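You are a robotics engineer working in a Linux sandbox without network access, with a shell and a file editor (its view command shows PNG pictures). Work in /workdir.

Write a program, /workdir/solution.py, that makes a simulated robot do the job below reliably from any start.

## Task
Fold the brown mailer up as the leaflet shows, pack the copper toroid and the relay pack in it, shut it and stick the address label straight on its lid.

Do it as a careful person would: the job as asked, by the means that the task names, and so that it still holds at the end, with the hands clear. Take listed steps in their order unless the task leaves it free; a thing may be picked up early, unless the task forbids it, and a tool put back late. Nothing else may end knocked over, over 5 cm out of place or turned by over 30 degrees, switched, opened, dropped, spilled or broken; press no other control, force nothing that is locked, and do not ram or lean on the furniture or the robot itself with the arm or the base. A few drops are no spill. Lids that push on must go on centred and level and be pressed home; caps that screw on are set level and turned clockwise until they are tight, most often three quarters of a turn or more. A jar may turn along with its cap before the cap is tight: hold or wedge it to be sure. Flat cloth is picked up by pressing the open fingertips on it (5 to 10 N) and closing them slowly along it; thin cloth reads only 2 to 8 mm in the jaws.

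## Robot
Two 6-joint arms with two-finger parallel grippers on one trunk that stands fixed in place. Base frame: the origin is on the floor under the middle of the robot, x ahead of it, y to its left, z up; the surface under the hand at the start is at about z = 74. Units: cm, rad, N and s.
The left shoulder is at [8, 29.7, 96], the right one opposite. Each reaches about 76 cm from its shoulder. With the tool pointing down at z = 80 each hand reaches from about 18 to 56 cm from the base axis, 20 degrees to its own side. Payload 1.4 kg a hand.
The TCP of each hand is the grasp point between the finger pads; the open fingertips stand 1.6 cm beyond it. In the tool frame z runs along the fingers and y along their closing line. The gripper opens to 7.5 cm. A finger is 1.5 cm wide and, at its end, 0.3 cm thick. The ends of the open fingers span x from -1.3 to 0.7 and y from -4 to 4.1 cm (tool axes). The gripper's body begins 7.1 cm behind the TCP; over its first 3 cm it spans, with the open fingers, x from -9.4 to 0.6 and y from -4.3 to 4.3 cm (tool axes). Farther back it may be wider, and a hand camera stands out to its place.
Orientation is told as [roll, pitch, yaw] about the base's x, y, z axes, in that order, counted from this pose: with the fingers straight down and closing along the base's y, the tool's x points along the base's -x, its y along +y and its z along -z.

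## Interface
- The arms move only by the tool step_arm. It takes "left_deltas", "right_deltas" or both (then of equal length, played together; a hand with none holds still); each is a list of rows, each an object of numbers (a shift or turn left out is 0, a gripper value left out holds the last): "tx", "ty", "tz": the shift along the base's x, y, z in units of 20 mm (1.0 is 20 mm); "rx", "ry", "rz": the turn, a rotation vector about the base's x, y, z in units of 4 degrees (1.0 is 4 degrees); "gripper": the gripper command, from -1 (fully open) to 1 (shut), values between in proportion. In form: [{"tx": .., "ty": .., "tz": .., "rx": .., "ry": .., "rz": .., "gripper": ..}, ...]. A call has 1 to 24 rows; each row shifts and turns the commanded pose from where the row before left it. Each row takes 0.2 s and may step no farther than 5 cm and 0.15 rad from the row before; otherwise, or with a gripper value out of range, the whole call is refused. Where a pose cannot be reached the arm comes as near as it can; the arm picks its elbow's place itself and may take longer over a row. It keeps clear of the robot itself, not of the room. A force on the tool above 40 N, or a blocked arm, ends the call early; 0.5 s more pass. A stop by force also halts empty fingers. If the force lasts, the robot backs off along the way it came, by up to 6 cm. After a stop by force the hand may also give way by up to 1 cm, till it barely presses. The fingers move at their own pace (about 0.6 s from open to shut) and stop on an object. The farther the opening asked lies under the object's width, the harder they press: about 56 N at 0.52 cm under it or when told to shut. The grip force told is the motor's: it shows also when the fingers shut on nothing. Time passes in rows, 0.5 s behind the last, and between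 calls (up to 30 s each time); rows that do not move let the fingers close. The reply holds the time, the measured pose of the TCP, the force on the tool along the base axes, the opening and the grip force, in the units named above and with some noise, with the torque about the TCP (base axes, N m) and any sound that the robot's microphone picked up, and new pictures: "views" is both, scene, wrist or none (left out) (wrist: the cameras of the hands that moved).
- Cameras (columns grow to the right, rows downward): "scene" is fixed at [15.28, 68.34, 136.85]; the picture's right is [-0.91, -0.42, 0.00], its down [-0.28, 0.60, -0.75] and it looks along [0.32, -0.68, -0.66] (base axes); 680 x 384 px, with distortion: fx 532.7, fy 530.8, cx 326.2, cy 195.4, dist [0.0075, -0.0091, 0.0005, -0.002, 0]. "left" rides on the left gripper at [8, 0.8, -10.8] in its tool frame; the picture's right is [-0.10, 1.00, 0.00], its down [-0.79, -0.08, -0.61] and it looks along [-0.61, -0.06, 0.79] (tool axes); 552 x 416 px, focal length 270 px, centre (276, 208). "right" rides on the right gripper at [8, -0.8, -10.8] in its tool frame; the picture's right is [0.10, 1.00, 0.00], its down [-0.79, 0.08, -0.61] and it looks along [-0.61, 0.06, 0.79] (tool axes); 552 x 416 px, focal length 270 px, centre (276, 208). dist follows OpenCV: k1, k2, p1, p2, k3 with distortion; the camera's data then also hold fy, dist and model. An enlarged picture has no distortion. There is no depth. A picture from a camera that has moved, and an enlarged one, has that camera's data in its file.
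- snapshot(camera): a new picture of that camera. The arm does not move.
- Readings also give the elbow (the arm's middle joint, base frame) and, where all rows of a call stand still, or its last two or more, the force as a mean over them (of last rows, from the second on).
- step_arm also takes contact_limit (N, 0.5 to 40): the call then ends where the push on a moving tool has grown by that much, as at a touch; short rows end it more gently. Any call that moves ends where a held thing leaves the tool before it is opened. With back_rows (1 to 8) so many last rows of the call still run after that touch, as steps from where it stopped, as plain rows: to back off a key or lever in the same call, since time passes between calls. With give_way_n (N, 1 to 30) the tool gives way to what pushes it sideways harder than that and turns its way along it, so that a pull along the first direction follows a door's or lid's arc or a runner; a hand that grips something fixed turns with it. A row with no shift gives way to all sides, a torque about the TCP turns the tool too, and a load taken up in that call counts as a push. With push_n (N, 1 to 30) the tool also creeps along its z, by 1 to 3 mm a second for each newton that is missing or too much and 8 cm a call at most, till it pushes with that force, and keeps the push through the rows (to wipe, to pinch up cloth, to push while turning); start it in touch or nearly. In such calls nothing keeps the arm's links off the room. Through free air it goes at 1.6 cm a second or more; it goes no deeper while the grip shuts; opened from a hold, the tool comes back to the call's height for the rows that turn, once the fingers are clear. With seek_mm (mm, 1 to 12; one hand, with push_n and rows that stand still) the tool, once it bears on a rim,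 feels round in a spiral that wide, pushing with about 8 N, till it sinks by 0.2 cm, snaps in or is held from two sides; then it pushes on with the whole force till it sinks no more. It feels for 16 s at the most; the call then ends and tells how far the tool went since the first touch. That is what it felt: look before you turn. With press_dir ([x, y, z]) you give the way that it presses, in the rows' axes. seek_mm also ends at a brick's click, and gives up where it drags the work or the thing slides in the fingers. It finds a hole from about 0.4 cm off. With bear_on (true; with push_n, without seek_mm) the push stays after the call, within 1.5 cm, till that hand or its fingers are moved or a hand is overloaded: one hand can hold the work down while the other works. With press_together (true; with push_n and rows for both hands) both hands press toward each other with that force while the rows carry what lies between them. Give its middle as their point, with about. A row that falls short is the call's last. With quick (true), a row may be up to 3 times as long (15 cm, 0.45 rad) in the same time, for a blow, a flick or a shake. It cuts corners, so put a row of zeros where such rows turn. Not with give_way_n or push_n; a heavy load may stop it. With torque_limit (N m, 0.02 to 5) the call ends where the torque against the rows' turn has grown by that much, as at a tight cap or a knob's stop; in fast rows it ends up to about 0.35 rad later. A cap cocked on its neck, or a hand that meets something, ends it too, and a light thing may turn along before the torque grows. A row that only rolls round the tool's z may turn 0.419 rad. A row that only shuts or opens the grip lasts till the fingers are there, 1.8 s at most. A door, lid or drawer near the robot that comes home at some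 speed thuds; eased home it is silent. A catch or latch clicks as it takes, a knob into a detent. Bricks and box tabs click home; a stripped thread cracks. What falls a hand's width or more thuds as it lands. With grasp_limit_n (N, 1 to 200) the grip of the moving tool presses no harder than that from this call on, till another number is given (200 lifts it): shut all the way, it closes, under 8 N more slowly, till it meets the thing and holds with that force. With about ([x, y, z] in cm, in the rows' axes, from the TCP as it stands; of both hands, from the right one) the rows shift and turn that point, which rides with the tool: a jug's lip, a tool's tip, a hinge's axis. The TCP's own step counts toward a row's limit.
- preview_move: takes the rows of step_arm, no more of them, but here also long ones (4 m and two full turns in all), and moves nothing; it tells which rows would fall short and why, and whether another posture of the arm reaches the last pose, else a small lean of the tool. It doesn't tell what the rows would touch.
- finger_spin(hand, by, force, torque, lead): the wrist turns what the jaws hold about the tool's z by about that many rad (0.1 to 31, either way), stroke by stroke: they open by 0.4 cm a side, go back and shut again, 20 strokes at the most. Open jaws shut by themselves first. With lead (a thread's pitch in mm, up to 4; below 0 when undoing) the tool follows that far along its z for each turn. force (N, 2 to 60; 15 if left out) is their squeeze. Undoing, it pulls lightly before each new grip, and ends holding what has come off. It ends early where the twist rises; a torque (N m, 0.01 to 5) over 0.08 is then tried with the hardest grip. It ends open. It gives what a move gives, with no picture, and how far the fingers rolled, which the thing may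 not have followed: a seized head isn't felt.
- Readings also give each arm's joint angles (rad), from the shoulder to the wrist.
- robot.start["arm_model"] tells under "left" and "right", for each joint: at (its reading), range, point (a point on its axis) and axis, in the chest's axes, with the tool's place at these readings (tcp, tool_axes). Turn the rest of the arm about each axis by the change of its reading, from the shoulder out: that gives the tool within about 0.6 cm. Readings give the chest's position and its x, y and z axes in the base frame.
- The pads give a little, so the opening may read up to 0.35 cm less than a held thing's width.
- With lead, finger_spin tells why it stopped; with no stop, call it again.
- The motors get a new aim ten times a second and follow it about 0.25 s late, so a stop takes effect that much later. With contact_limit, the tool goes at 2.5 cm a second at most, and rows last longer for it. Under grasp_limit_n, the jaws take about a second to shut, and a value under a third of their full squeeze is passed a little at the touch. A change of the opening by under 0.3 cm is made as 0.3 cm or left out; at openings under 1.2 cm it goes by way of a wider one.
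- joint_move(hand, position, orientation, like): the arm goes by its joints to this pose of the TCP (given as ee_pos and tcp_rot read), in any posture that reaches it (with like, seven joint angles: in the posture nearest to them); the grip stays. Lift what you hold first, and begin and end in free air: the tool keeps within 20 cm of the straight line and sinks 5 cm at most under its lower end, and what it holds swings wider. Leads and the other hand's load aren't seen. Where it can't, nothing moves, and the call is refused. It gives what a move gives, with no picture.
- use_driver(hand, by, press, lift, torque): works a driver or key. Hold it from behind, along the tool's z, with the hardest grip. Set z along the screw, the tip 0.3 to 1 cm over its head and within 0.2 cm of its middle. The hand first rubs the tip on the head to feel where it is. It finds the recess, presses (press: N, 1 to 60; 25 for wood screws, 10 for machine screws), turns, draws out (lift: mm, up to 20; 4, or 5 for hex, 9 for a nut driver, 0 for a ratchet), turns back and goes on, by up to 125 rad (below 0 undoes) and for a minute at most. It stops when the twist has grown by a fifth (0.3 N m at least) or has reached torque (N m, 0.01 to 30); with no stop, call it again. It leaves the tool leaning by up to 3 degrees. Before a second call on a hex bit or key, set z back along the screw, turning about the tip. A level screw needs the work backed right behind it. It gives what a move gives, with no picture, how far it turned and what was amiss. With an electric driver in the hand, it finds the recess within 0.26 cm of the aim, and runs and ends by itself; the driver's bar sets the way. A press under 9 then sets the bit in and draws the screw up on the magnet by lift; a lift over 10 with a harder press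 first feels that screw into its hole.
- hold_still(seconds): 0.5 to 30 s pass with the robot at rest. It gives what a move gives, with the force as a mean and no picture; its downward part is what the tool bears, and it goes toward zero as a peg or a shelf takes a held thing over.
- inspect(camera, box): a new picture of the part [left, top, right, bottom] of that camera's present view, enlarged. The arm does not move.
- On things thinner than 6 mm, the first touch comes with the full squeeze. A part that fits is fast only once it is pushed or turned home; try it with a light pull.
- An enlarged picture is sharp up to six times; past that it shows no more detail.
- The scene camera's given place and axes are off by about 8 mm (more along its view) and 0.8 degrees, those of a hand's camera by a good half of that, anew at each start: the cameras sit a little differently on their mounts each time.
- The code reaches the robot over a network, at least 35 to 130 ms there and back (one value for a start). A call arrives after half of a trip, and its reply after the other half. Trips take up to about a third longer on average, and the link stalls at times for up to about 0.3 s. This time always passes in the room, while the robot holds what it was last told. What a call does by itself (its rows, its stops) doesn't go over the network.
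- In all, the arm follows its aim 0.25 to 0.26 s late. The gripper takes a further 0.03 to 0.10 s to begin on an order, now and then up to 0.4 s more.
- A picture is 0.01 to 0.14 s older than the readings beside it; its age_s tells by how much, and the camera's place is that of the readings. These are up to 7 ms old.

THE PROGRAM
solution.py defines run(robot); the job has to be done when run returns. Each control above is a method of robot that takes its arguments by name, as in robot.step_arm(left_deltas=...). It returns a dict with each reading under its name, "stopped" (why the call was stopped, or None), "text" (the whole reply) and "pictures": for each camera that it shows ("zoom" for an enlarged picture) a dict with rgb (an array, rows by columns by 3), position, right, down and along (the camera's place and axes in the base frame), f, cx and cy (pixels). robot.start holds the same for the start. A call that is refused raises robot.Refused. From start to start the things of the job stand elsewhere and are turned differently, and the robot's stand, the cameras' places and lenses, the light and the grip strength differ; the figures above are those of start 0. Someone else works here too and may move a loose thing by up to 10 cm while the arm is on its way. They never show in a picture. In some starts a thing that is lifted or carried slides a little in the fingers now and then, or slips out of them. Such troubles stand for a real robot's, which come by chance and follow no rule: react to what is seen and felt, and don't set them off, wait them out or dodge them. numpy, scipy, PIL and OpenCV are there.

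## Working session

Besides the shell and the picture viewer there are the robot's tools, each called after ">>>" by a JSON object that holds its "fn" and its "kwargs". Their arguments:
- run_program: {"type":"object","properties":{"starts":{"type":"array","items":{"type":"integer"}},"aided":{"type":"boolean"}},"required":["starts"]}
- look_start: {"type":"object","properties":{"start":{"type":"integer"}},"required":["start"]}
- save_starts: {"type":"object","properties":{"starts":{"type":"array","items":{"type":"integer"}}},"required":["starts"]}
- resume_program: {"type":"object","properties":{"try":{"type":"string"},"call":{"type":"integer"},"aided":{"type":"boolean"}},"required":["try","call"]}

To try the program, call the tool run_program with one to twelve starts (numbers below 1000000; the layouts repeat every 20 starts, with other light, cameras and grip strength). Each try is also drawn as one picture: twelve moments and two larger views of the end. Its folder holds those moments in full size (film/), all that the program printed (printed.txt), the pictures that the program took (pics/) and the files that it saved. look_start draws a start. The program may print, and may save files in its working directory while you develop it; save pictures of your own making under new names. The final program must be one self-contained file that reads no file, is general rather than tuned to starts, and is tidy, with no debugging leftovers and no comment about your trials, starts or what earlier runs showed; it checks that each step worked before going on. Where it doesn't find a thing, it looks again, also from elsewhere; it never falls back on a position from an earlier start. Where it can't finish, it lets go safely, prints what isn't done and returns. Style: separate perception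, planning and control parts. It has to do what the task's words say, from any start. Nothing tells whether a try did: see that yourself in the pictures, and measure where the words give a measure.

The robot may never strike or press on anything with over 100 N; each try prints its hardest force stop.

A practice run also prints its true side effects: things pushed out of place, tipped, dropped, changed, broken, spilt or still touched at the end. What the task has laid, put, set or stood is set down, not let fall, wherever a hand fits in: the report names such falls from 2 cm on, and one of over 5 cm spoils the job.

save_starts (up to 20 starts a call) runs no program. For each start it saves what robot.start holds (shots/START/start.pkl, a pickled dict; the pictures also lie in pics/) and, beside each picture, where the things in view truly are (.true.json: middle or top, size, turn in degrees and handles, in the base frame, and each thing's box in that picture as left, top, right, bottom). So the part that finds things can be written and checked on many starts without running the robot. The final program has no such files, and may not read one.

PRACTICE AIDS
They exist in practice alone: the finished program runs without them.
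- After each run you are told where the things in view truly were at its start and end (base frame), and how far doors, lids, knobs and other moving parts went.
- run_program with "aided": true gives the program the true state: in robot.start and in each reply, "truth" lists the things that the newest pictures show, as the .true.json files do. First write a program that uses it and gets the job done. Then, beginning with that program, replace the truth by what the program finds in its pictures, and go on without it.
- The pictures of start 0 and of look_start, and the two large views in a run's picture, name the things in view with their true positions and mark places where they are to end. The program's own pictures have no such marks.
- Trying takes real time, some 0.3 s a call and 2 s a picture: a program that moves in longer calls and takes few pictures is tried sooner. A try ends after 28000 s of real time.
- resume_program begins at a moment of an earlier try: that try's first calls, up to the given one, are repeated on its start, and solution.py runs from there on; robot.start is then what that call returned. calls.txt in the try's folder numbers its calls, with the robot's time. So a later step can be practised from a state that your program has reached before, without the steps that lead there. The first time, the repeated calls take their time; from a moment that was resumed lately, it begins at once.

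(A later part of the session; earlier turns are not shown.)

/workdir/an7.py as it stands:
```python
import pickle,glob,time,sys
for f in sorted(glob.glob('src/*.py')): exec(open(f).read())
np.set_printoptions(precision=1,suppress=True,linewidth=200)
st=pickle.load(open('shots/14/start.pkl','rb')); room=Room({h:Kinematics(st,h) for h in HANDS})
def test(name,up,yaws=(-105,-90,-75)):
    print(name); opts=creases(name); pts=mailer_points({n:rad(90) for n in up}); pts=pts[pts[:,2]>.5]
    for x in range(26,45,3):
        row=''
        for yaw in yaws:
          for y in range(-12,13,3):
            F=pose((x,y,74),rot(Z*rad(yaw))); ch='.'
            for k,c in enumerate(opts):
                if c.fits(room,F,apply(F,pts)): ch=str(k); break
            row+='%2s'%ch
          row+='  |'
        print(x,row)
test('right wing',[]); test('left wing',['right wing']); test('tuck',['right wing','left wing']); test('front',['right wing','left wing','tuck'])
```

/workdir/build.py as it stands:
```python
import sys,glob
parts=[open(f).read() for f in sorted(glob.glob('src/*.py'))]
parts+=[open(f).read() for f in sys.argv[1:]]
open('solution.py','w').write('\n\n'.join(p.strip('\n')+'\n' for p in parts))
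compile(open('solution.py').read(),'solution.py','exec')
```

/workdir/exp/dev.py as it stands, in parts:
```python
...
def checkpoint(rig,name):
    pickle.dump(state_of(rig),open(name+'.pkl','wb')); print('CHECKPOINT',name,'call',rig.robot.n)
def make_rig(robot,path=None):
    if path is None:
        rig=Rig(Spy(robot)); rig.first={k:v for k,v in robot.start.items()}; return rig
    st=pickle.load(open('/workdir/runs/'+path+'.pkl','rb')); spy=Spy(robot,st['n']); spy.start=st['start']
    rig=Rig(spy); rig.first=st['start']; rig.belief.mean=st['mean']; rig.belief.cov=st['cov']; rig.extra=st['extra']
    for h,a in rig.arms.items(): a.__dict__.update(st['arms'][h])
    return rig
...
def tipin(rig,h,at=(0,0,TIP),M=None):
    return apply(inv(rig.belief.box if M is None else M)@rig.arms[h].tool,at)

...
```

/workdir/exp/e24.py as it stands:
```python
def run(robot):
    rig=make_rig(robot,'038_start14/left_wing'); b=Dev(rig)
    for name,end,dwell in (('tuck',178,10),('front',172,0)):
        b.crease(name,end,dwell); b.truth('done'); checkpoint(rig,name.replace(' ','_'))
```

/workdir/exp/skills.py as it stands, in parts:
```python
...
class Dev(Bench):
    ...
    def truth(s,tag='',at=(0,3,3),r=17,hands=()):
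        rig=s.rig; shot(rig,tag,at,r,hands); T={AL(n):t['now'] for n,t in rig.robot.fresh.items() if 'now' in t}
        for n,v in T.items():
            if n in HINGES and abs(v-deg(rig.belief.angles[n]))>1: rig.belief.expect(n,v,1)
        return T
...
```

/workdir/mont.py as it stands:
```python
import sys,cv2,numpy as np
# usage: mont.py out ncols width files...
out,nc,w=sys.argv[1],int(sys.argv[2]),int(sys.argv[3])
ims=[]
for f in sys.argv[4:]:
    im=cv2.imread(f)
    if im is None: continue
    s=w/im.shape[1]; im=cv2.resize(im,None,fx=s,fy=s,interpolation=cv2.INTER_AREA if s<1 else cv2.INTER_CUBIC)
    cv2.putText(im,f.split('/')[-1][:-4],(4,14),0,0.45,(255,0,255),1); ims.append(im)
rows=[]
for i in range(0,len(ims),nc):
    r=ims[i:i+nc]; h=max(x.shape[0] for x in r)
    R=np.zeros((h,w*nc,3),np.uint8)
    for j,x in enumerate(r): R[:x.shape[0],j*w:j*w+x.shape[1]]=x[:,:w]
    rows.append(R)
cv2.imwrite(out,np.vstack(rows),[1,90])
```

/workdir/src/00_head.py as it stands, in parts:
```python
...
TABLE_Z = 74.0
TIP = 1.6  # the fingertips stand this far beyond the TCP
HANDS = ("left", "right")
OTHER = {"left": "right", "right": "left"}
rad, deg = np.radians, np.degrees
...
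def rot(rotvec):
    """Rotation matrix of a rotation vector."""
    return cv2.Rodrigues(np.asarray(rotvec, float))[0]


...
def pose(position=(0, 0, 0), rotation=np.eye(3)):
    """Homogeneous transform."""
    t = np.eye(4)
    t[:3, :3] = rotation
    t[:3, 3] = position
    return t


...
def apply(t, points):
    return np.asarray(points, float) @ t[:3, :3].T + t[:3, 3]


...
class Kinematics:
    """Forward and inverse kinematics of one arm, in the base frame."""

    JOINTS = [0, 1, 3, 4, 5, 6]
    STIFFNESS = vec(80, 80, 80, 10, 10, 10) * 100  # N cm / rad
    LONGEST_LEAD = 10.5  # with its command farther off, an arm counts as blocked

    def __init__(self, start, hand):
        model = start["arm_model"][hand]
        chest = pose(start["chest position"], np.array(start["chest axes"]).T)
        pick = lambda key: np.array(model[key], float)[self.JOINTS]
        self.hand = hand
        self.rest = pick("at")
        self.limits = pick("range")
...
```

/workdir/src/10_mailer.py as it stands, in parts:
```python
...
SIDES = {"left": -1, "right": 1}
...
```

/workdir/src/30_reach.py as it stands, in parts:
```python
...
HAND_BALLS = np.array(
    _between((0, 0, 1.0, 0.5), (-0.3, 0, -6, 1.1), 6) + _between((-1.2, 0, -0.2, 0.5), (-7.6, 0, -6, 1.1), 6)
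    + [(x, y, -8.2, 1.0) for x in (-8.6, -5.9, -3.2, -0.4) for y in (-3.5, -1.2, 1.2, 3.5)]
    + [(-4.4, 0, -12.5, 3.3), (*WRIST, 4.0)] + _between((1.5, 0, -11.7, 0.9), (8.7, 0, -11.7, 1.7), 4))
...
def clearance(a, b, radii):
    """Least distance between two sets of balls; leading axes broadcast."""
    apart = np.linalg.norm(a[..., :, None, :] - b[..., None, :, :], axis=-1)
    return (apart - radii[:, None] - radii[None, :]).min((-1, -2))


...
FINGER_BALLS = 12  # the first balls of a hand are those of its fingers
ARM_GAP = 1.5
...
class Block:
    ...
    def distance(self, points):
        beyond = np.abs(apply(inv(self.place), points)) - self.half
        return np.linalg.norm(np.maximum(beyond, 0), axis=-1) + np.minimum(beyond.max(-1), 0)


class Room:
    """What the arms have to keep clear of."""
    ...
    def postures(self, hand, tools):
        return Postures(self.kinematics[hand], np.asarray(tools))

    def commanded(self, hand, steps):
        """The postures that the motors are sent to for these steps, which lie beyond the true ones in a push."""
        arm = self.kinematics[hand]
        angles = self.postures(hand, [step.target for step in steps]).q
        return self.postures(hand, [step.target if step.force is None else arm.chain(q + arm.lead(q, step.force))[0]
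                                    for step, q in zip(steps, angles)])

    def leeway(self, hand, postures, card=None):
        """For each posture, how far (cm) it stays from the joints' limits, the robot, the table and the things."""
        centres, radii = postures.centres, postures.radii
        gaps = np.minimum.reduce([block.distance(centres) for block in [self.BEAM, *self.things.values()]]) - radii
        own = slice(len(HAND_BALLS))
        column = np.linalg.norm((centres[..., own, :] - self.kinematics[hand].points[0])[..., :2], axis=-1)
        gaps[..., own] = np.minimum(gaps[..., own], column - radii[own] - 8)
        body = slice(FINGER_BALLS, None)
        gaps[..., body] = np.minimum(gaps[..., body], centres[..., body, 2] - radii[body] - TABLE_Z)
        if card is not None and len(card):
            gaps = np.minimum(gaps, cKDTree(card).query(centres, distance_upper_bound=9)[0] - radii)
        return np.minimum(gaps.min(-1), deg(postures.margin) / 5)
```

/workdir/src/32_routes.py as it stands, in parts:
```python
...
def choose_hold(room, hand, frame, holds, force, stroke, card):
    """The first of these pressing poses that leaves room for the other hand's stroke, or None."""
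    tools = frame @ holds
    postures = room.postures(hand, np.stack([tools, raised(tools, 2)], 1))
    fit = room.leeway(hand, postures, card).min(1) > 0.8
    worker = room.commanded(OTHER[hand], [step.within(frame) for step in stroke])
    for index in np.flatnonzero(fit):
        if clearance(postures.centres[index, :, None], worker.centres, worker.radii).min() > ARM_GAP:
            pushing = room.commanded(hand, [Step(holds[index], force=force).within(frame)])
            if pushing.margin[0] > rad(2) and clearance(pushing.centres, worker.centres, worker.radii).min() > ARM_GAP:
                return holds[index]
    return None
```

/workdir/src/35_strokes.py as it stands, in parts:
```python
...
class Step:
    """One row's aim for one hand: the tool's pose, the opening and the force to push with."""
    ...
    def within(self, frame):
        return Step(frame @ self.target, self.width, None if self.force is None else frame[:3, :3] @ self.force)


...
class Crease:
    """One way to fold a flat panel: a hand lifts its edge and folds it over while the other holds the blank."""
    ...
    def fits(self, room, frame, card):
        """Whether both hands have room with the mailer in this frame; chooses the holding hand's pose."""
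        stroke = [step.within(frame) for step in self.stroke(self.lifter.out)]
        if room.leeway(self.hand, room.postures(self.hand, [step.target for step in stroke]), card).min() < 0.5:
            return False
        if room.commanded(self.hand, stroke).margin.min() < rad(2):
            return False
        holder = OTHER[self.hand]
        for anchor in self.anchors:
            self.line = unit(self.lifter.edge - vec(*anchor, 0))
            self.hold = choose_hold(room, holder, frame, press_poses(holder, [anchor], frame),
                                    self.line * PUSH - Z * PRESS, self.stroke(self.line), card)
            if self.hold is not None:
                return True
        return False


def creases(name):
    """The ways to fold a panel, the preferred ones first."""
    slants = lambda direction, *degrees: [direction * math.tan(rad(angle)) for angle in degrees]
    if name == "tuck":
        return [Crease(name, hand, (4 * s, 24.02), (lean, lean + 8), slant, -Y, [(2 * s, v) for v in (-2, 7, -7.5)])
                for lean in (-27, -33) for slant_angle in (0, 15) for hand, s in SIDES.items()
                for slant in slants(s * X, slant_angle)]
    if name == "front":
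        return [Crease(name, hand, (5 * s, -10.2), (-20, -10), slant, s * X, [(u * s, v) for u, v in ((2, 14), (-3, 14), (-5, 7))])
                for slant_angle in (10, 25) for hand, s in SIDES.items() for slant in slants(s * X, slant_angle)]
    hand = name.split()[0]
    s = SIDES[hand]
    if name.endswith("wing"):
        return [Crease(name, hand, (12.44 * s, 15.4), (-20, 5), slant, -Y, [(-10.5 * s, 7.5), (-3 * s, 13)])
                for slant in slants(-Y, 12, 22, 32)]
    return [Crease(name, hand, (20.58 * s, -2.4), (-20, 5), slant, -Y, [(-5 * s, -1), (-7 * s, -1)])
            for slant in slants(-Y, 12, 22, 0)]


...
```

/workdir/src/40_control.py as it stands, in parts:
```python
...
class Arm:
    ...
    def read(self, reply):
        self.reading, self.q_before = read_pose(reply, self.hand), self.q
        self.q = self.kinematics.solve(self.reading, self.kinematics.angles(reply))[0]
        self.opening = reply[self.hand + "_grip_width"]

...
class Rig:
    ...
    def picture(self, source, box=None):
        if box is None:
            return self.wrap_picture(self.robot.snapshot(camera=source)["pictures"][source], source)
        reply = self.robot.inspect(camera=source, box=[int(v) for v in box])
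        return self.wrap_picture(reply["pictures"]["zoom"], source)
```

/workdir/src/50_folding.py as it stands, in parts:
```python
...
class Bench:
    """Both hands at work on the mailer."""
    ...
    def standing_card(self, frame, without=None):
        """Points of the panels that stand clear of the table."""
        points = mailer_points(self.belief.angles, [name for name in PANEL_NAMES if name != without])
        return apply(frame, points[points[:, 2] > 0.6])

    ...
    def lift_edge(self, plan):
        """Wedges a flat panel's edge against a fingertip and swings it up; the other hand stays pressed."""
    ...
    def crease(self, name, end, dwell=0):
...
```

```bash
cd /workdir && cat > exp/e26.py <<'EOF'
class D2(Dev):
    k=0
    def play(s,frame,**paths):
        h=s.plan.hand
        if len(paths.get(h,[]))>12:
            P=paths[h]
            for i in range(0,9,1): s.play(frame,**{h:P[i:i+1]})
            return
        Bench.play(s,frame,**paths); tip=tipin(s.rig,h,s.plan.lifter.corner,frame); s.k+=1
        p=s.rig.picture(h,[216,150,336,240]); cv2.imwrite('z%02d.png'%s.k,p.rgb[...,::-1]); fr=s.rig.robot.fresh
        a=s.arms[h]; print(s.k,'tip',tip,'hold',tipin(s.rig,OTHER[h],(0,0,TIP),frame),'F',s.rig.reply[h+'_wrist_force'],'lag',deg(a.sent-a.q),'drive',a.drive,fr.get('tuck flap',{}).get('now'))
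def run(robot):
    rig=make_rig(robot,'038_start14/left_wing'); b=D2(rig); F=rig.belief.box
    b.plan=plan=next(w for w in creases('tuck') if w.fits(b.room,F,b.standing_card(F,'tuck'))); print(plan.lifter.axes,plan.lifter.corner)
    b.lift_edge(plan)
EOF
python3 build.py exp/dev.py exp/skills.py exp/e26.py
```

```text
(no output)
```

>>> {"fn": "resume_program", "kwargs": {"try": "038_start14", "call": 118, "aided": true}}

```text
start 14: the program ran to its end; ended at 194 s after 35 calls; force stops 0; side effects: order is still touched; picture: runs/041_start14/film.png
truly, at the start (base frame, cm): brown mailer middle [38.2, 2.4, 74.1], turned -85.0 degrees; copper toroid middle [48.5, 26.3, 74.8], turned 20.0 degrees; brown mailer inside top [38.6, 2.4, 74.3], turned -85.0 degrees; relay pack middle [32.5, 27.2, 74.8], turned -124.0 degrees; address label middle [57.9, -29.0, 81.6], turned -109.0 degrees; brown mailer left wall top middle [36.9, 17.1, 74.1], turned to -0.0 degrees (shut 90.0, open 0.0); brown mailer left inner wall middle [36.7, 20.1, 74.1], turned to -0.0 degrees (shut 90.0, open 0.0); brown mailer left outer wall middle [37.2, 14.0, 74.1], turned to -0.0 degrees (shut 90.0, open 0.0); brown mailer right front ear middle [32.0, -8.7, 74.1], turned to -0.0 degrees (shut 90.0, open 0.0); brown mailer left front ear middle [30.2, 12.1, 74.1], turned to -0.0 degrees (shut 90.0, open 0.0); brown mailer front wall middle [31.0, 1.7, 74.1], turned to 0.0 degrees (shut 90.0, open 0.0); brown mailer left back ear middle [44.5, 13.4, 74.1], turned to 0.0 degrees (shut 90.0, open 0.0); brown mailer right outer wall middle [39.3, -9.2, 74.1], turned to -0.0 degrees (shut 90.0, open 0.0); brown mailer right wall top middle [39.5, -12.4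, 74.1], turned to -0.0 degrees (shut 90.0, open 0.0); brown mailer right inner wall middle [39.8, -15.4, 74.1], turned to -0.0 degrees (shut 90.0, open 0.0); brown mailer left lid wing middle [51.8, 13.3, 74.1], turned to 0.0 degrees (shut 90.0, open 0.0)
truly, at the end (base frame, cm): brown mailer middle [35.0, -1.3, 74.1], turned -95.0 degrees; copper toroid middle [48.5, 26.3, 74.8], turned 20.0 degrees; brown mailer inside top [35.4, -1.4, 74.3], turned -95.0 degrees; relay pack middle [32.5, 27.2, 74.8], turned -124.0 degrees; address label middle [57.9, -29.0, 81.6], turned -109.0 degrees; brown mailer front wall middle [27.7, -0.6, 74.2], turned to 0.2 degrees (shut 90.0, open 0.0); brown mailer tuck flap middle [56.2, -3.3, 74.2], turned to 0.1 degrees (shut 90.0, open 0.0); brown mailer back wall middle [42.3, -2.0, 74.2], turned to 0.0 degrees (shut 90.0, open 0.0); brown mailer right outer wall middle [33.9, -12.9, 74.2], turned to 0.5 degrees (shut 90.0, open 0.0); brown mailer right front ear middle [26.8, -11.1, 74.2], turned to 0.5 degrees (shut 90.0, open 0.0); brown mailer right lid wing middle [48.7, -10.7, 76.1], turned to 81.6 degrees (shut 90.0, open 0.0); brown mailer right back ear middle [41.1, -12.4, 74.2], turned to 0.0 degrees (shut 90.0, open 0.0); brown mailer lid middle [49.4, -2.7, 74.2], turned to -0.0 degrees (shut 90.0, open 0.0); brown mailer left front ear middle [28.8, 9.7, 74.2], turned to 0.6 degrees (shut 90.0, open 0.0); brown mailer right wall top middle [33.6, -16.1, 74.2], turned to 0.1 degrees (shut 90.0, open 0.0); brown mailer left outer wall middle [36.0, 10.3, 74.2], turned to 0.3 degrees (shut 90.0, open 0.0)
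truly, parts that move: brown mailer left wall top turns from 90 (shut) to 0 (open) degrees: -0 at the start, -0 to -0 on the way, -0 at the end; brown mailer left inner wall turns from 90 (shut) to 0 (open) degrees: -0 at the start, -0 to -0 on the way, -0 at the end; brown mailer left outer wall turns from 90 (shut) to 0 (open) degrees: -0 at the start, -0 to 0.3 on the way, 0.3 at the end; brown mailer right front ear turns from 90 (shut) to 0 (open) degrees: -0 at the start, -0 to 0.5 on the way, 0.5 at the end; brown mailer left front ear turns from 90 (shut) to 0 (open) degrees: -0 at the start, -0 to 0.6 on the way, 0.6 at the end; brown mailer front wall turns from 90 (shut) to 0 (open) degrees: 0 at the start, 0 to 0.2 on the way, 0.2 at the end; brown mailer left back ear turns from 90 (shut) to 0 (open) degrees: 0 at the start, 0 to 0.1 on the way, 0.1 at the end; brown mailer right outer wall turns from 90 (shut) to 0 (open) degrees: -0 at the start, -0 to 0.6 on the way, 0.5 at the end
[[-0.11 -0.97 -0.23]
 [-0.9   0.    0.44]
 [-0.43  0.26 -0.87]] [ 0.6  -0.28  1.6 ]
1 look n 172 box 34.75 -1.29 -95.4 true [34.9, -1.3, 74.2] -95.0 0 rg=81/81 t 174.8
1 tip [ 4.3  23.71 -0.39] hold [ 1.79 -2.03  0.04] F [1.1, 0.8, 10.9] lag [-0.18  4.52  3.11  4.83  1.38 -1.07] drive [-1.  1.  1.  1.  1. -1.] 0.0
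2 tip [ 4.31 23.72 -0.41] hold [ 1.75 -1.42  0.11] F [0.4, 0.5, 10.7] lag [-0.17  4.49  3.11  4.85  1.36 -1.11] drive [-1.  1.  1.  1.  1. -1.] 0.0
3 tip [ 4.17 23.43 -0.34] hold [ 1.75 -1.39  0.12] F [9.2, -1.2, 3.0] lag [ 1.84  2.02  2.75 10.98 -4.56  0.04] drive [ 1.  -1.   0.3  1.  -1.   0.5] 0.0
4 tip [ 4.01 23.47 -0.08] hold [ 1.65 -1.41  0.09] F [2.8, -3.7, -0.4] lag [ 2.1   0.44  0.83  9.24 -5.62  0.54] drive [ 0.94 -1.   -1.    0.3  -1.    1.  ] -0.0
5 tip [ 4.02 23.35 -0.07] hold [ 1.65 -1.42  0.09] F [16.9, 0.9, -0.3] lag [ 2.11 -0.15  3.61  9.69 -5.01  0.6 ] drive [ 1.   -1.    1.    1.   -0.14  1.  ] -0.0
6 tip [ 3.72 22.58  0.15] hold [ 1.65 -1.42  0.09] F [4.1, -2.4, -0.8] lag [ 1.67 -0.45  1.65  8.29 -3.94  0.54] drive [ 1.   -1.   -1.    1.    1.    0.94] -0.0
7 tip [ 3.39 20.78  0.21] hold [ 1.65 -1.42  0.09] F [7.0, -0.1, 0.8] lag [ 1.08 -0.56  1.61  5.53 -2.07  0.53] drive [ 1.   -1.   -1.    1.    1.    0.92] -0.0
8 tip [ 3.36 20.12  0.24] hold [ 1.65 -1.41  0.09] F [10.1, 1.2, -1.5] lag [ 0.83 -0.9   1.67  4.69 -1.74  0.42] drive [ 1. -1. -1.  1.  1.  1.] 0.0
9 tip [ 3.48 19.34  0.22] hold [ 1.65 -1.41  0.09] F [10.4, 2.5, 1.2] lag [ 0.71 -0.49  2.01  4.33 -1.22  0.33] drive [ 1.   -1.    0.26  1.    1.    1.  ] 0.0
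10 tip [ 3.61 18.9   0.17] hold [ 1.65 -1.41  0.09] F [9.6, 2.6, 0.6] lag [ 0.68 -0.31  2.29  4.4  -0.91  0.28] drive [ 1. -1.  1.  1.  1.  1.] 0.0
11 tip [ 3.67 18.65  0.14] hold [ 1.65 -1.41  0.09] F [11.6, 3.5, -1.3] lag [ 0.65 -0.53  2.37  4.13 -0.74  0.17] drive [ 1. -1.  1.  1.  1.  1.] 0.1
12 tip [ 3.7  18.63  0.13] hold [ 1.65 -1.41  0.09] F [13.5, 2.3, 0.4] lag [ 0.69 -0.59  2.09  4.74 -0.57  0.22] drive [ 1. -1.  1.  1.  1.  1.] 0.1
13 tip [ 3.74 18.56  0.13] hold [ 1.65 -1.41  0.09] F [8.4, 0.6, -1.0] lag [ 0.68 -0.83  2.25  4.75 -0.5   0.15] drive [ 1. -1.  1.  1.  1.  1.] 0.1
   swung tuck right tip r 0.32/5.14 angle 171 true 0.1 hold [ 2.18 -1.4   0.37]
14 tip [ 3.46 25.01  5.96] hold [ 1.89 -1.96  0.04] F [-12.3, -3.7, -0.8] lag [-0.51  1.95 -2.01  2.1   0.01 -0.99] drive [-1.  1. -1.  1. -1. -1.] 0.1
```

```bash
cd /workdir && python3 mont.py v/a.jpg 3 420 runs/041_start14/z0[1-6].png
```

```text
(no output)
```

View /workdir/v/a.jpg

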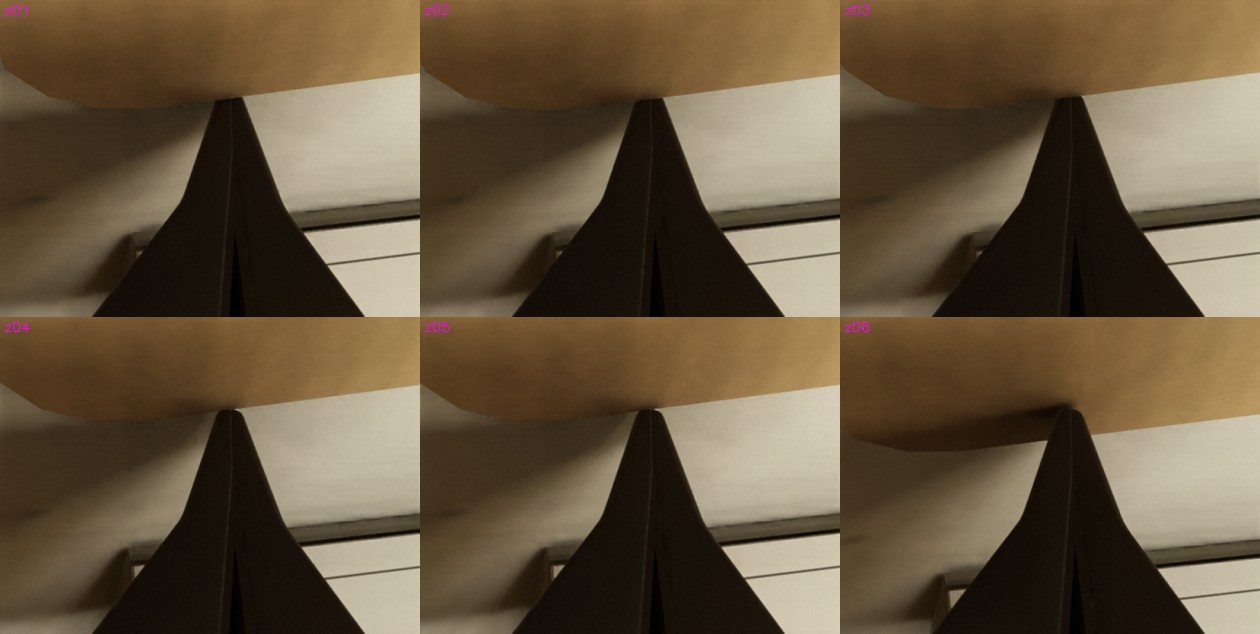

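```bash
cd /workdir && python3 - <<'EOF'
s=open('src/32_routes.py').read()
s=s.replace('''            pushing = room.commanded(hand, [Step(holds[index], force=force).within(frame)])
            if pushing.margin[0] > rad(2) and clearance(pushing.centres, worker.centres, worker.radii).min() > ARM_GAP:
''','''            pushing = room.commanded(hand, [Step(holds[index], force=f).within(frame) for f in (force, force * Z)])
            if (room.body_leeway(hand, pushing).min() > 0.4
                    and clearance(pushing.centres[:, None], worker.centres, worker.radii).min() > ARM_GAP):
''')
open('src/32_routes.py','w').write(s)
s=open('src/30_reach.py').read()
i=s.index('    def leeway(self')
s=s[:i]+'''    def body_leeway(self, hand, postures):
        """For each posture, how far (cm) it stays from the robot's body and from the joints' limits."""
        centres, radii, own = postures.centres, postures.radii, slice(len(HAND_BALLS))
        column = np.linalg.norm((centres[..., own, :] - self.kinematics[hand].points[0])[..., :2], axis=-1)
        return np.minimum.reduce([(self.BEAM.distance(centres) - radii).min(-1), (column - radii[own] - 8).min(-1),
                                  deg(postures.margin) / 5])

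    def leeway(self, hand, postures, card=None):
        """The same, with the table, the things on it and these points of card counted in."""
        centres, radii, body = postures.centres, postures.radii, slice(FINGER_BALLS, None)
        gaps = [self.body_leeway(hand, postures), (centres[..., body, 2] - radii[body] - TABLE_Z).min(-1)]
        gaps += [(block.distance(centres) - radii).min(-1) for block in self.things.values()]
        if card is not None and len(card):
            gaps.append((cKDTree(card).query(centres, distance_upper_bound=9)[0] - radii).min(-1))
        return np.minimum.reduce(gaps)
'''
open('src/30_reach.py','w').write(s)
s=open('src/35_strokes.py').read()
s=s.replace("if room.commanded(self.hand, stroke).margin.min() < rad(2):","if room.body_leeway(self.hand, room.commanded(self.hand, stroke)).min() < 0.4:")
s=s.replace('''        return [Crease(name, hand, (4 * s, 24.02), (lean, lean + 8), slant, -Y, [(2 * s, v) for v in (-2, 7, -7.5)])
                for lean in (-27, -33) for slant_angle in (0, 15) for hand, s in SIDES.items()
                for slant in slants(s * X, slant_angle)]''','''        return [Crease(name, hand, (3.5 * s, 24.02), (lean, lean + 8), slant, s * X, [(u * s, v) for u, v in anchors])
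                for anchors in [((1, 2), (-3, 2), (0, -3), (-6, 7))] for lean in (-21, -27) for slant_angle in (8, 18, 28)
                for hand, s in SIDES.items() for slant in slants(s * X, slant_angle)]''')
open('src/35_strokes.py','w').write(s)
s=open('an7.py').read()
s=s.replace("ch=str(k)","ch='0123456789abcdefgh'[k]").replace("test('right wing',[]); test('left wing',['right wing']); ","")
open('an7.py','w').write(s)
EOF
time python3 an7.py
```

```text
tuck
26  1 1 1 1 0 0 0 0 0  | 1 1 0 0 0 0 0 0 0  | 0 0 0 0 0 0 0 0 0  |
29  1 1 1 1 1 0 0 0 0  | 1 1 1 0 0 0 0 0 0  | 1 0 0 0 0 0 0 0 0  |
32  1 1 1 1 1 1 0 0 0  | 1 1 1 1 2 0 0 0 0  | 1 1 1 0 0 0 0 0 0  |
35  1 1 1 1 1 3 3 4 0  | 1 1 3 3 4 2 2 0 0  | 1 4 2 2 0 0 0 0 0  |
38  1 1 3 3 3 5 5 b 6  | 3 5 5 b a a 4 4 2  | 7 a 4 4 2 2 2 0 0  |
41  3 5 5 5 b b . . .  | b b . . . . . a a  | . . . a a 4 4 4 2  |
44  b b b . . . . . .  | . . . . . . . . .  | . . . . . . a a a  |
front
26  . . . . . . . . .  | . . . . . . . . .  | . . . . . . . . .  |
29  2 2 2 2 2 2 2 2 2  | . . . . . . . . .  | 3 3 3 3 3 3 3 3 3  |
32  0 0 0 0 0 0 0 0 0  | 0 0 0 0 0 0 0 0 0  | 0 0 0 0 0 0 0 0 0  |
35  0 0 0 0 0 0 0 0 0  | 0 0 0 0 0 0 0 0 0  | 0 0 0 0 0 0 0 0 0  |
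38  1 0 0 0 0 0 0 0 0  | 0 0 0 0 0 0 0 0 0  | 0 0 0 0 0 0 0 0 0  |
41  1 1 0 0 0 0 0 0 0  | 1 1 0 0 0 0 0 0 0  | 1 0 0 0 0 0 0 0 0  |
44  3 1 1 1 0 0 0 0 0  | 1 1 1 0 0 0 0 0 0  | 1 1 0 0 0 0 0 0 2  |
real	0m10.862s
user	0m9.371s
sys	0m1.571s
```

```bash
cd /workdir && python3 build.py exp/dev.py exp/skills.py exp/e24.py
```

```text
(no output)
```

>>> {"fn": "resume_program", "kwargs": {"try": "038_start14", "call": 118, "aided": true}}

```text
start 14: the program crashed; ended at 270 s after 78 calls; force stops 0; side effects: order is still touched; order flap is still touched; picture: runs/042_start14/film.png
truly, at the start (base frame, cm): brown mailer middle [38.2, 2.4, 74.1], turned -85.0 degrees; copper toroid middle [48.5, 26.3, 74.8], turned 20.0 degrees; brown mailer inside top [38.6, 2.4, 74.3], turned -85.0 degrees; relay pack middle [32.5, 27.2, 74.8], turned -124.0 degrees; address label middle [57.9, -29.0, 81.6], turned -109.0 degrees; brown mailer left wall top middle [36.9, 17.1, 74.1], turned to -0.0 degrees (shut 90.0, open 0.0); brown mailer left inner wall middle [36.7, 20.1, 74.1], turned to -0.0 degrees (shut 90.0, open 0.0); brown mailer left outer wall middle [37.2, 14.0, 74.1], turned to -0.0 degrees (shut 90.0, open 0.0); brown mailer right front ear middle [32.0, -8.7, 74.1], turned to -0.0 degrees (shut 90.0, open 0.0); brown mailer left front ear middle [30.2, 12.1, 74.1], turned to -0.0 degrees (shut 90.0, open 0.0); brown mailer front wall middle [31.0, 1.7, 74.1], turned to 0.0 degrees (shut 90.0, open 0.0); brown mailer left back ear middle [44.5, 13.4, 74.1], turned to 0.0 degrees (shut 90.0, open 0.0); brown mailer right outer wall middle [39.3, -9.2, 74.1], turned to -0.0 degrees (shut 90.0, open 0.0); brown mailer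 right wall top middle [39.5, -12.4, 74.1], turned to -0.0 degrees (shut 90.0, open 0.0); brown mailer right inner wall middle [39.8, -15.4, 74.1], turned to -0.0 degrees (shut 90.0, open 0.0); brown mailer left lid wing middle [51.8, 13.3, 74.1], turned to 0.0 degrees (shut 90.0, open 0.0)
truly, at the end (base frame, cm): brown mailer middle [35.9, -1.5, 74.1], turned -96.0 degrees; copper toroid middle [48.5, 26.3, 74.8], turned 20.0 degrees; brown mailer inside top [36.3, -1.6, 74.3], turned -96.0 degrees; relay pack middle [32.5, 27.2, 74.8], turned -124.0 degrees; address label middle [57.9, -29.0, 81.6], turned -109.0 degrees; brown mailer tuck flap middle [57.1, -3.7, 74.2], turned to 0.8 degrees (shut 90.0, open 0.0); brown mailer back wall middle [43.2, -2.3, 74.1], turned to 0.0 degrees (shut 90.0, open 0.0); brown mailer front wall middle [28.6, -0.8, 74.2], turned to 0.2 degrees (shut 90.0, open 0.0); brown mailer lid middle [50.3, -3.0, 74.2], turned to 0.2 degrees (shut 90.0, open 0.0); brown mailer right lid wing middle [49.5, -10.9, 76.1], turned to 81.5 degrees (shut 90.0, open 0.0); brown mailer right outer wall middle [34.7, -13.1, 74.2], turned to 0.3 degrees (shut 90.0, open 0.0); brown mailer right back ear middle [42.0, -12.6, 74.2], turned to 0.1 degrees (shut 90.0, open 0.0); brown mailer right front ear middle [27.6, -11.2, 74.2], turned to 0.5 degrees (shut 90.0, open 0.0); brown mailer left outer wall middle [37.0, 10.1, 74.2], turned to 0.0 degrees (shut 90.0, open 0.0); brown mailer left back ear middle [44.1, 8.1, 74.2], turned to 0.1 degrees (shut 90.0, open 0.0); brown mailer left lid wing middle [51.1, 4.9, 76.2], turned to 84.4 degrees (shut 90.0, open 0.0)
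truly, parts that move: brown mailer left wall top turns from 90 (shut) to 0 (open) degrees: -0 at the start, -0 to -0 on the way, -0 at the end; brown mailer left inner wall turns from 90 (shut) to 0 (open) degrees: -0 at the start, -0 to -0 on the way, -0 at the end; brown mailer left outer wall turns from 90 (shut) to 0 (open) degrees: -0 at the start, -0 to 0.2 on the way, 0 at the end; brown mailer right front ear turns from 90 (shut) to 0 (open) degrees: -0 at the start, -0 to 0.5 on the way, 0.5 at the end; brown mailer left front ear turns from 90 (shut) to 0 (open) degrees: -0 at the start, -0 to -0 on the way, -0 at the end; brown mailer front wall turns from 90 (shut) to 0 (open) degrees: 0 at the start, 0 to 0.2 on the way, 0.2 at the end; brown mailer left back ear turns from 90 (shut) to 0 (open) degrees: 0 at the start, 0 to 0.1 on the way, 0.1 at the end; brown mailer right outer wall turns from 90 (shut) to 0 (open) degrees: -0 at the start, -0 to 0.6 on the way, 0.3 at the end
1 look n 149 box 34.84 -1.28 -95.3 true [34.9, -1.3, 74.2] -95.0 0 rg=81/81 t 178.3
   swung tuck right tip r 5.71/5.14 angle 44 true 5.9 hold [1.54 2.21 0.48]
2 look n 113 box 34.91 -1.31 -95.5 true [35.1, -1.4, 74.1] -95.0 0 rg=81/81 tuck=0/2 t 196.7
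3 look n 136 box 34.94 -1.30 -95.4 true [35.1, -1.4, 74.2] -95.0 0 rg=81/82 tuck=0/1 t 199.4
   swung tuck right tip r 5.63/5.14 angle 42 true 5.5 hold [1.54 2.21 0.48]
4 look n 100 box 34.92 -1.31 -95.4 true [35.1, -1.3, 74.1] -96.0 0 rg=81/82 tuck=0/1 t 217.3
5 look n 136 box 34.97 -1.29 -95.6 true [35.1, -1.3, 74.2] -96.0 0 rg=81/82 tuck=0/1 t 219.8
   swung tuck right tip r 5.63/5.14 angle 42 true 5.6 hold [1.54 2.21 0.48]
6 look n 106 box 35.14 -1.31 -95.5 true [35.3, -1.4, 74.1] -96.0 0 rg=81/82 tuck=0/1 t 237.8
7 look n 136 box 35.25 -1.26 -95.6 true [35.3, -1.4, 74.2] -96.0 0 rg=81/82 tuck=0/1 t 240.4
   swung tuck right tip r 5.82/5.14 angle 45 true 6.1 hold [1.54 2.21 0.48]
8 look n 114 box 35.47 -1.35 -95.8 true [35.6, -1.5, 74.1] -96.0 0 rg=81/82 tuck=0/1 t 258.6
9 look n 144 box 35.50 -1.38 -95.9 true [35.6, -1.5, 74.2] -96.0 0 rg=81/82 tuck=0/1 t 261.2
   [196] stopped in row 5 (right hand): the arm was blocked (hand on something outside); the commanded pose is now the measured one
stopped: stopped in row 5 (right hand): the arm was blocked (hand on something outside); the commanded pose is now the measured one
Traceback (most recent call last):
  File "solution.py", line 1220, in run
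    b.crease(name,end,dwell); b.truth('done'); checkpoint(rig,name.replace(' ','_'))
    ~~~~~~~~^^^^^^^^^^^^^^^^
  File "solution.py", line 1087, in crease
    self.lift_edge(plan)
    ~~~~~~~~~~~~~~^^^^^^
  File "solution.py", line 1039, in lift_edge
    self.play(frame, **{hand: [Step(plant, force=-line * PUSH * s - Z * PUSH * (1 - 0.4 * s)) for s in ramp]})
    ~~~~~~~~~^^^^^^^^^^^^^^^^^^^^^^^^^^^^^^^^^^^^^^^^^^^^^^^^^^^^^^^^^^^^^^^^^^^^^^^^^^^^^^^^^^^^^^^^^^^^^^^^^
  File "solution.py", line 1007, in play
    raise Trouble("a hand was stopped")
<run_path>.Trouble: a hand was stopped
```

```bash
cd /workdir && python3 - <<'EOF'
s=open('src/35_strokes.py').read()
s=s.replace('''        return [Crease(name, hand, (3.5 * s, 24.02), (lean, lean + 8), slant, s * X, [(u * s, v) for u, v in anchors])
                for anchors in [((1, 2), (-3, 2), (0, -3), (-6, 7))] for lean in (-21, -27) for slant_angle in (8, 18, 28)
                for hand, s in SIDES.items() for slant in slants(s * X, slant_angle)]''','''        return [Crease(name, hand, (4 * s, 24.02), (lean, lean + 8), slant, s * X, [(u * s, 11) for u in (-2, -4.5, -6.5)])
                for lean in (-20, -26) for slant_angle in (12, 22, 32)
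                for hand, s in SIDES.items() for slant in slants(s * X, slant_angle)]''')
open('src/35_strokes.py','w').write(s)
s=open('an7.py').read()
s=s.replace("test('tuck',['right wing','left wing']); test('front',['right wing','left wing','tuck'])","test('tuck',[])").replace("ch='0123456789abcdefgh'[k]","ch='0123456789abcdefgh'[k]+'%d'%abs(apply(c.hold,[0,0,TIP])[0])").replace("'%2s'","'%3s'")
open('an7.py','w').write(s)
EOF
time python3 an7.py
```

```text
tuck
26  11 11 11 06 06 06 06 06 06  | 14 14 04 04 04 04 04 04 04  | 04 04 04 04 04 01 01 01 01  |
29  11 11 11 14 14 06 06 06 06  | 14 14 14 04 04 04 04 04 04  | 04 04 04 04 04 04 01 01 01  |
32  14 14 14 14 14 14 06 06 06  | 14 14 14 14 04 04 04 04 04  | 16 16 04 04 04 04 04 04 04  |
35  14 14 14 14 14 14 31 31 06  | 14 14 14 34 41 24 04 04 04  | 16 21 21 04 04 04 04 04 04  |
38  14 14 14 31 31 31 51 51 86  | 34 51 51 94 a1 84 41 41 24  | 96 41 41 21 21 21 04 04 04  |
41  34 34 34 52 51 b1 b1  .  .  | b1 b1  .  .  .  .  . a1 a1  |  .  . a1 a1 41 42 24 24 24  |
44  96 b2 b2 b2  .  .  .  .  .  |  .  .  .  .  .  .  .  .  .  |  .  .  .  .  . a2 a2 a2 86  |
real	0m9.019s
user	0m7.264s
sys	0m1.807s
```

```bash
cd /workdir && sed -i 's/LONGEST_LEAD = 10.5/LONGEST_LEAD = 8.5/' src/00_head.py && cat > exp/e24.py <<'EOF'
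def run(robot):
    rig=make_rig(robot,'030_start14/dragged'); b=Dev(rig)
    for name,end,dwell in (('tuck',178,10),('right wing',175,0),('left wing',175,0),('front',172,0)):
        b.crease(name,end,dwell); b.truth('done'); checkpoint(rig,name.replace(' ','_'))
EOF
python3 build.py exp/dev.py exp/skills.py exp/e24.py
```

```text
(no output)
```

>>> {"fn": "resume_program", "kwargs": {"try": "030_start14", "call": 36, "aided": true}}

```text
start 14: the program crashed; ended at 172 s after 85 calls; force stops 0; side effects: none; picture: runs/043_start14/film.png
truly, at the start (base frame, cm): brown mailer middle [38.2, 2.4, 74.1], turned -85.0 degrees; copper toroid middle [48.5, 26.3, 74.8], turned 20.0 degrees; brown mailer inside top [38.6, 2.4, 74.3], turned -85.0 degrees; relay pack middle [32.5, 27.2, 74.8], turned -124.0 degrees; address label middle [57.9, -29.0, 81.6], turned -109.0 degrees; brown mailer left wall top middle [36.9, 17.1, 74.1], turned to -0.0 degrees (shut 90.0, open 0.0); brown mailer left inner wall middle [36.7, 20.1, 74.1], turned to -0.0 degrees (shut 90.0, open 0.0); brown mailer left outer wall middle [37.2, 14.0, 74.1], turned to -0.0 degrees (shut 90.0, open 0.0); brown mailer right front ear middle [32.0, -8.7, 74.1], turned to -0.0 degrees (shut 90.0, open 0.0); brown mailer left front ear middle [30.2, 12.1, 74.1], turned to -0.0 degrees (shut 90.0, open 0.0); brown mailer front wall middle [31.0, 1.7, 74.1], turned to 0.0 degrees (shut 90.0, open 0.0); brown mailer left back ear middle [44.5, 13.4, 74.1], turned to 0.0 degrees (shut 90.0, open 0.0); brown mailer right outer wall middle [39.3, -9.2, 74.1], turned to -0.0 degrees (shut 90.0, open 0.0); brown mailer right wall top middle [39.5, -12.4, 74.1], turned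 to -0.0 degrees (shut 90.0, open 0.0); brown mailer right inner wall middle [39.8, -15.4, 74.1], turned to -0.0 degrees (shut 90.0, open 0.0); brown mailer left lid wing middle [51.8, 13.3, 74.1], turned to 0.0 degrees (shut 90.0, open 0.0)
truly, at the end (base frame, cm): brown mailer middle [31.0, 1.9, 74.2], turned -101.0 degrees; copper toroid middle [48.5, 26.3, 74.8], turned 20.0 degrees; brown mailer inside top [31.4, 1.8, 74.3], turned -101.0 degrees; relay pack middle [32.5, 27.2, 74.8], turned -124.0 degrees; address label middle [57.9, -29.0, 81.6], turned -109.0 degrees; brown mailer left lid wing middle [47.1, 8.6, 74.2], turned to 0.4 degrees (shut 90.0, open 0.0); brown mailer lid middle [45.3, -0.9, 74.2], turned to 0.0 degrees (shut 90.0, open 0.0); brown mailer back wall middle [38.2, 0.5, 74.2], turned to -0.1 degrees (shut 90.0, open 0.0); brown mailer left back ear middle [40.1, 10.8, 74.2], turned to 0.5 degrees (shut 90.0, open 0.0); brown mailer tuck flap middle [52.0, -2.3, 74.2], turned to 0.0 degrees (shut 90.0, open 0.0); brown mailer left outer wall middle [33.3, 13.3, 74.2], turned to -0.0 degrees (shut 90.0, open 0.0); brown mailer right lid wing middle [43.4, -10.4, 74.2], turned to 0.5 degrees (shut 90.0, open 0.0); brown mailer left wall top middle [33.9, 16.4, 74.2], turned to 0.2 degrees (shut 90.0, open 0.0); brown mailer right back ear middle [36.0, -9.7, 74.2], turned to 0.1 degrees (shut 90.0, open 0.0); brown mailer left inner wall middle [34.5, 19.4, 74.2], turned to -0.0 degrees (shut 90.0, open 0.0); brown mailer left front ear middle [26.0, 13.6, 74.2], turned to 0.0 degrees (shut 90.0, open 0.0)
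truly, parts that move: brown mailer left wall top turns from 90 (shut) to 0 (open) degrees: -0 at the start, -0 to 0.2 on the way, 0.2 at the end; brown mailer left inner wall turns from 90 (shut) to 0 (open) degrees: -0 at the start, -0 to -0 on the way, -0 at the end; brown mailer left outer wall turns from 90 (shut) to 0 (open) degrees: -0 at the start, -0 to 0.1 on the way, -0 at the end; brown mailer right front ear turns from 90 (shut) to 0 (open) degrees: -0 at the start, -0 to 0.1 on the way, 0.1 at the end; brown mailer left front ear turns from 90 (shut) to 0 (open) degrees: -0 at the start, -0 to -0 on the way, 0 at the end; brown mailer front wall turns from 90 (shut) to 0 (open) degrees: 0 at the start, 0 to 0.1 on the way, 0.1 at the end; brown mailer left back ear turns from 90 (shut) to 0 (open) degrees: 0 at the start, 0 to 0.5 on the way, 0.5 at the end; brown mailer right outer wall turns from 90 (shut) to 0 (open) degrees: -0 at the start, -0 to 0.3 on the way, 0.3 at the end
1 look n 124 box 34.12 -1.23 -95.9 true [34.3, -1.1, 74.2] -96.0 0  t 67.7
   swung tuck right tip r 2.31/5.14 angle 155 true 0.0 hold [-4.26 10.47  0.36]
2 look n 77 box 33.44 -0.56 -98.0 true [33.6, -0.2, 74.2] -98.0 0  t 85.9
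3 look n 118 box 33.39 -0.38 -98.0 true [33.4, -0.2, 74.2] -98.0 0  t 88.8
   swung tuck right tip r 2.12/5.14 angle 151 true 0.0 hold [-4.26 10.47  0.36]
4 look n 76 box 32.68 0.34 -99.7 true [32.9, 0.5, 74.2] -100.0 0  t 106.8
5 look n 112 box 32.55 0.43 -99.6 true [32.6, 0.6, 74.2] -99.0 0  t 109.8
   swung tuck right tip r 1.95/5.14 angle 138 true 0.0 hold [-4.26 10.47  0.36]
6 look n 89 box 32.41 0.53 -99.3 true [32.6, 0.6, 74.2] -99.0 0  t 127.8
7 look n 132 box 32.32 0.50 -99.1 true [32.3, 0.6, 74.2] -99.0 0  t 130.6
   swung tuck right tip r 2.19/5.14 angle 146 true 0.0 hold [-4.26 10.47  0.36]
8 look n 61 box 31.53 1.13 -100.4 true [31.8, 1.3, 74.2] -101.0 0  t 148.8
9 look n 111 box 31.51 1.18 -100.3 true [31.6, 1.3, 74.2] -100.0 0  t 151.4
   swung tuck right tip r 2.16/5.14 angle 138 true 0.0 hold [-4.26 10.47  0.36]
10 look n 65 box 31.01 1.73 -101.4 true [31.3, 1.9, 74.2] -102.0 0  t 169.8
Traceback (most recent call last):
  File "solution.py", line 1220, in run
    b.crease(name,end,dwell); b.truth('done'); checkpoint(rig,name.replace(' ','_'))
    ~~~~~~~~^^^^^^^^^^^^^^^^
  File "solution.py", line 1093, in crease
    raise Trouble(f"the {name} did not come up")
<run_path>.Trouble: the tuck did not come up
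```

```bash
cd /workdir && cat > an9.py <<'EOF'
import pickle,glob,time,sys
for f in sorted(glob.glob('src/*.py')): exec(open(f).read())
np.set_printoptions(precision=1,suppress=True,linewidth=200)
st=pickle.load(open('shots/14/start.pkl','rb')); room=Room({h:Kinematics(st,h) for h in HANDS})
for x,y,yaw in ((34.3,-1.1,-96),(33,0,-90),(30,0,-90),(33,0,-105),(33,-6,-90)):
  F=pose((x,y,74),rot(Z*rad(yaw))); print(x,y,yaw)
  for hand,s in SIDES.items():
    for cam in (0,):
      row=''
      for sl in (0,10,20,30):
        for off in (0,2,3.5,5,6.5,8):
            c=Crease('tuck',hand,(2.5*s,24.02),(-20,-12),s*X*math.tan(rad(sl)),s*X,[((2.5-off)*s,10.8)])
            if c.fits(room,F,None): row+=' sl%d:off%.1f up%s'%(sl,off,-c.hold[:3,2]); break
      print('  ',hand,row)
EOF
python3 an9.py
```

```text
34.3 -1.1 -96
   left 
   right  sl20:off6.5 up[-0.7 -0.1  0.7] sl30:off3.5 up[-0.7 -0.1  0.7]
33 0 -90
   left  sl20:off8.0 up[ 0.5 -0.4  0.8] sl30:off5.0 up[ 0.7 -0.   0.7]
   right  sl20:off8.0 up[-0.5 -0.4  0.8] sl30:off5.0 up[-0.5 -0.4  0.8]
30 0 -90
   left  sl20:off6.5 up[ 0.7 -0.   0.7] sl30:off5.0 up[ 0.5 -0.4  0.8]
   right  sl20:off6.5 up[-0.7  0.   0.7] sl30:off5.0 up[-0.5 -0.4  0.8]
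33 0 -105
   left 
   right  sl10:off8.0 up[-0.7 -0.2  0.7] sl20:off5.0 up[-0.7 -0.2  0.7] sl30:off3.5 up[-0.7 -0.2  0.7]
33 -6 -90
   left 
   right  sl20:off6.5 up[-0.7  0.   0.7] sl30:off5.0 up[-0.5 -0.4  0.8]
```

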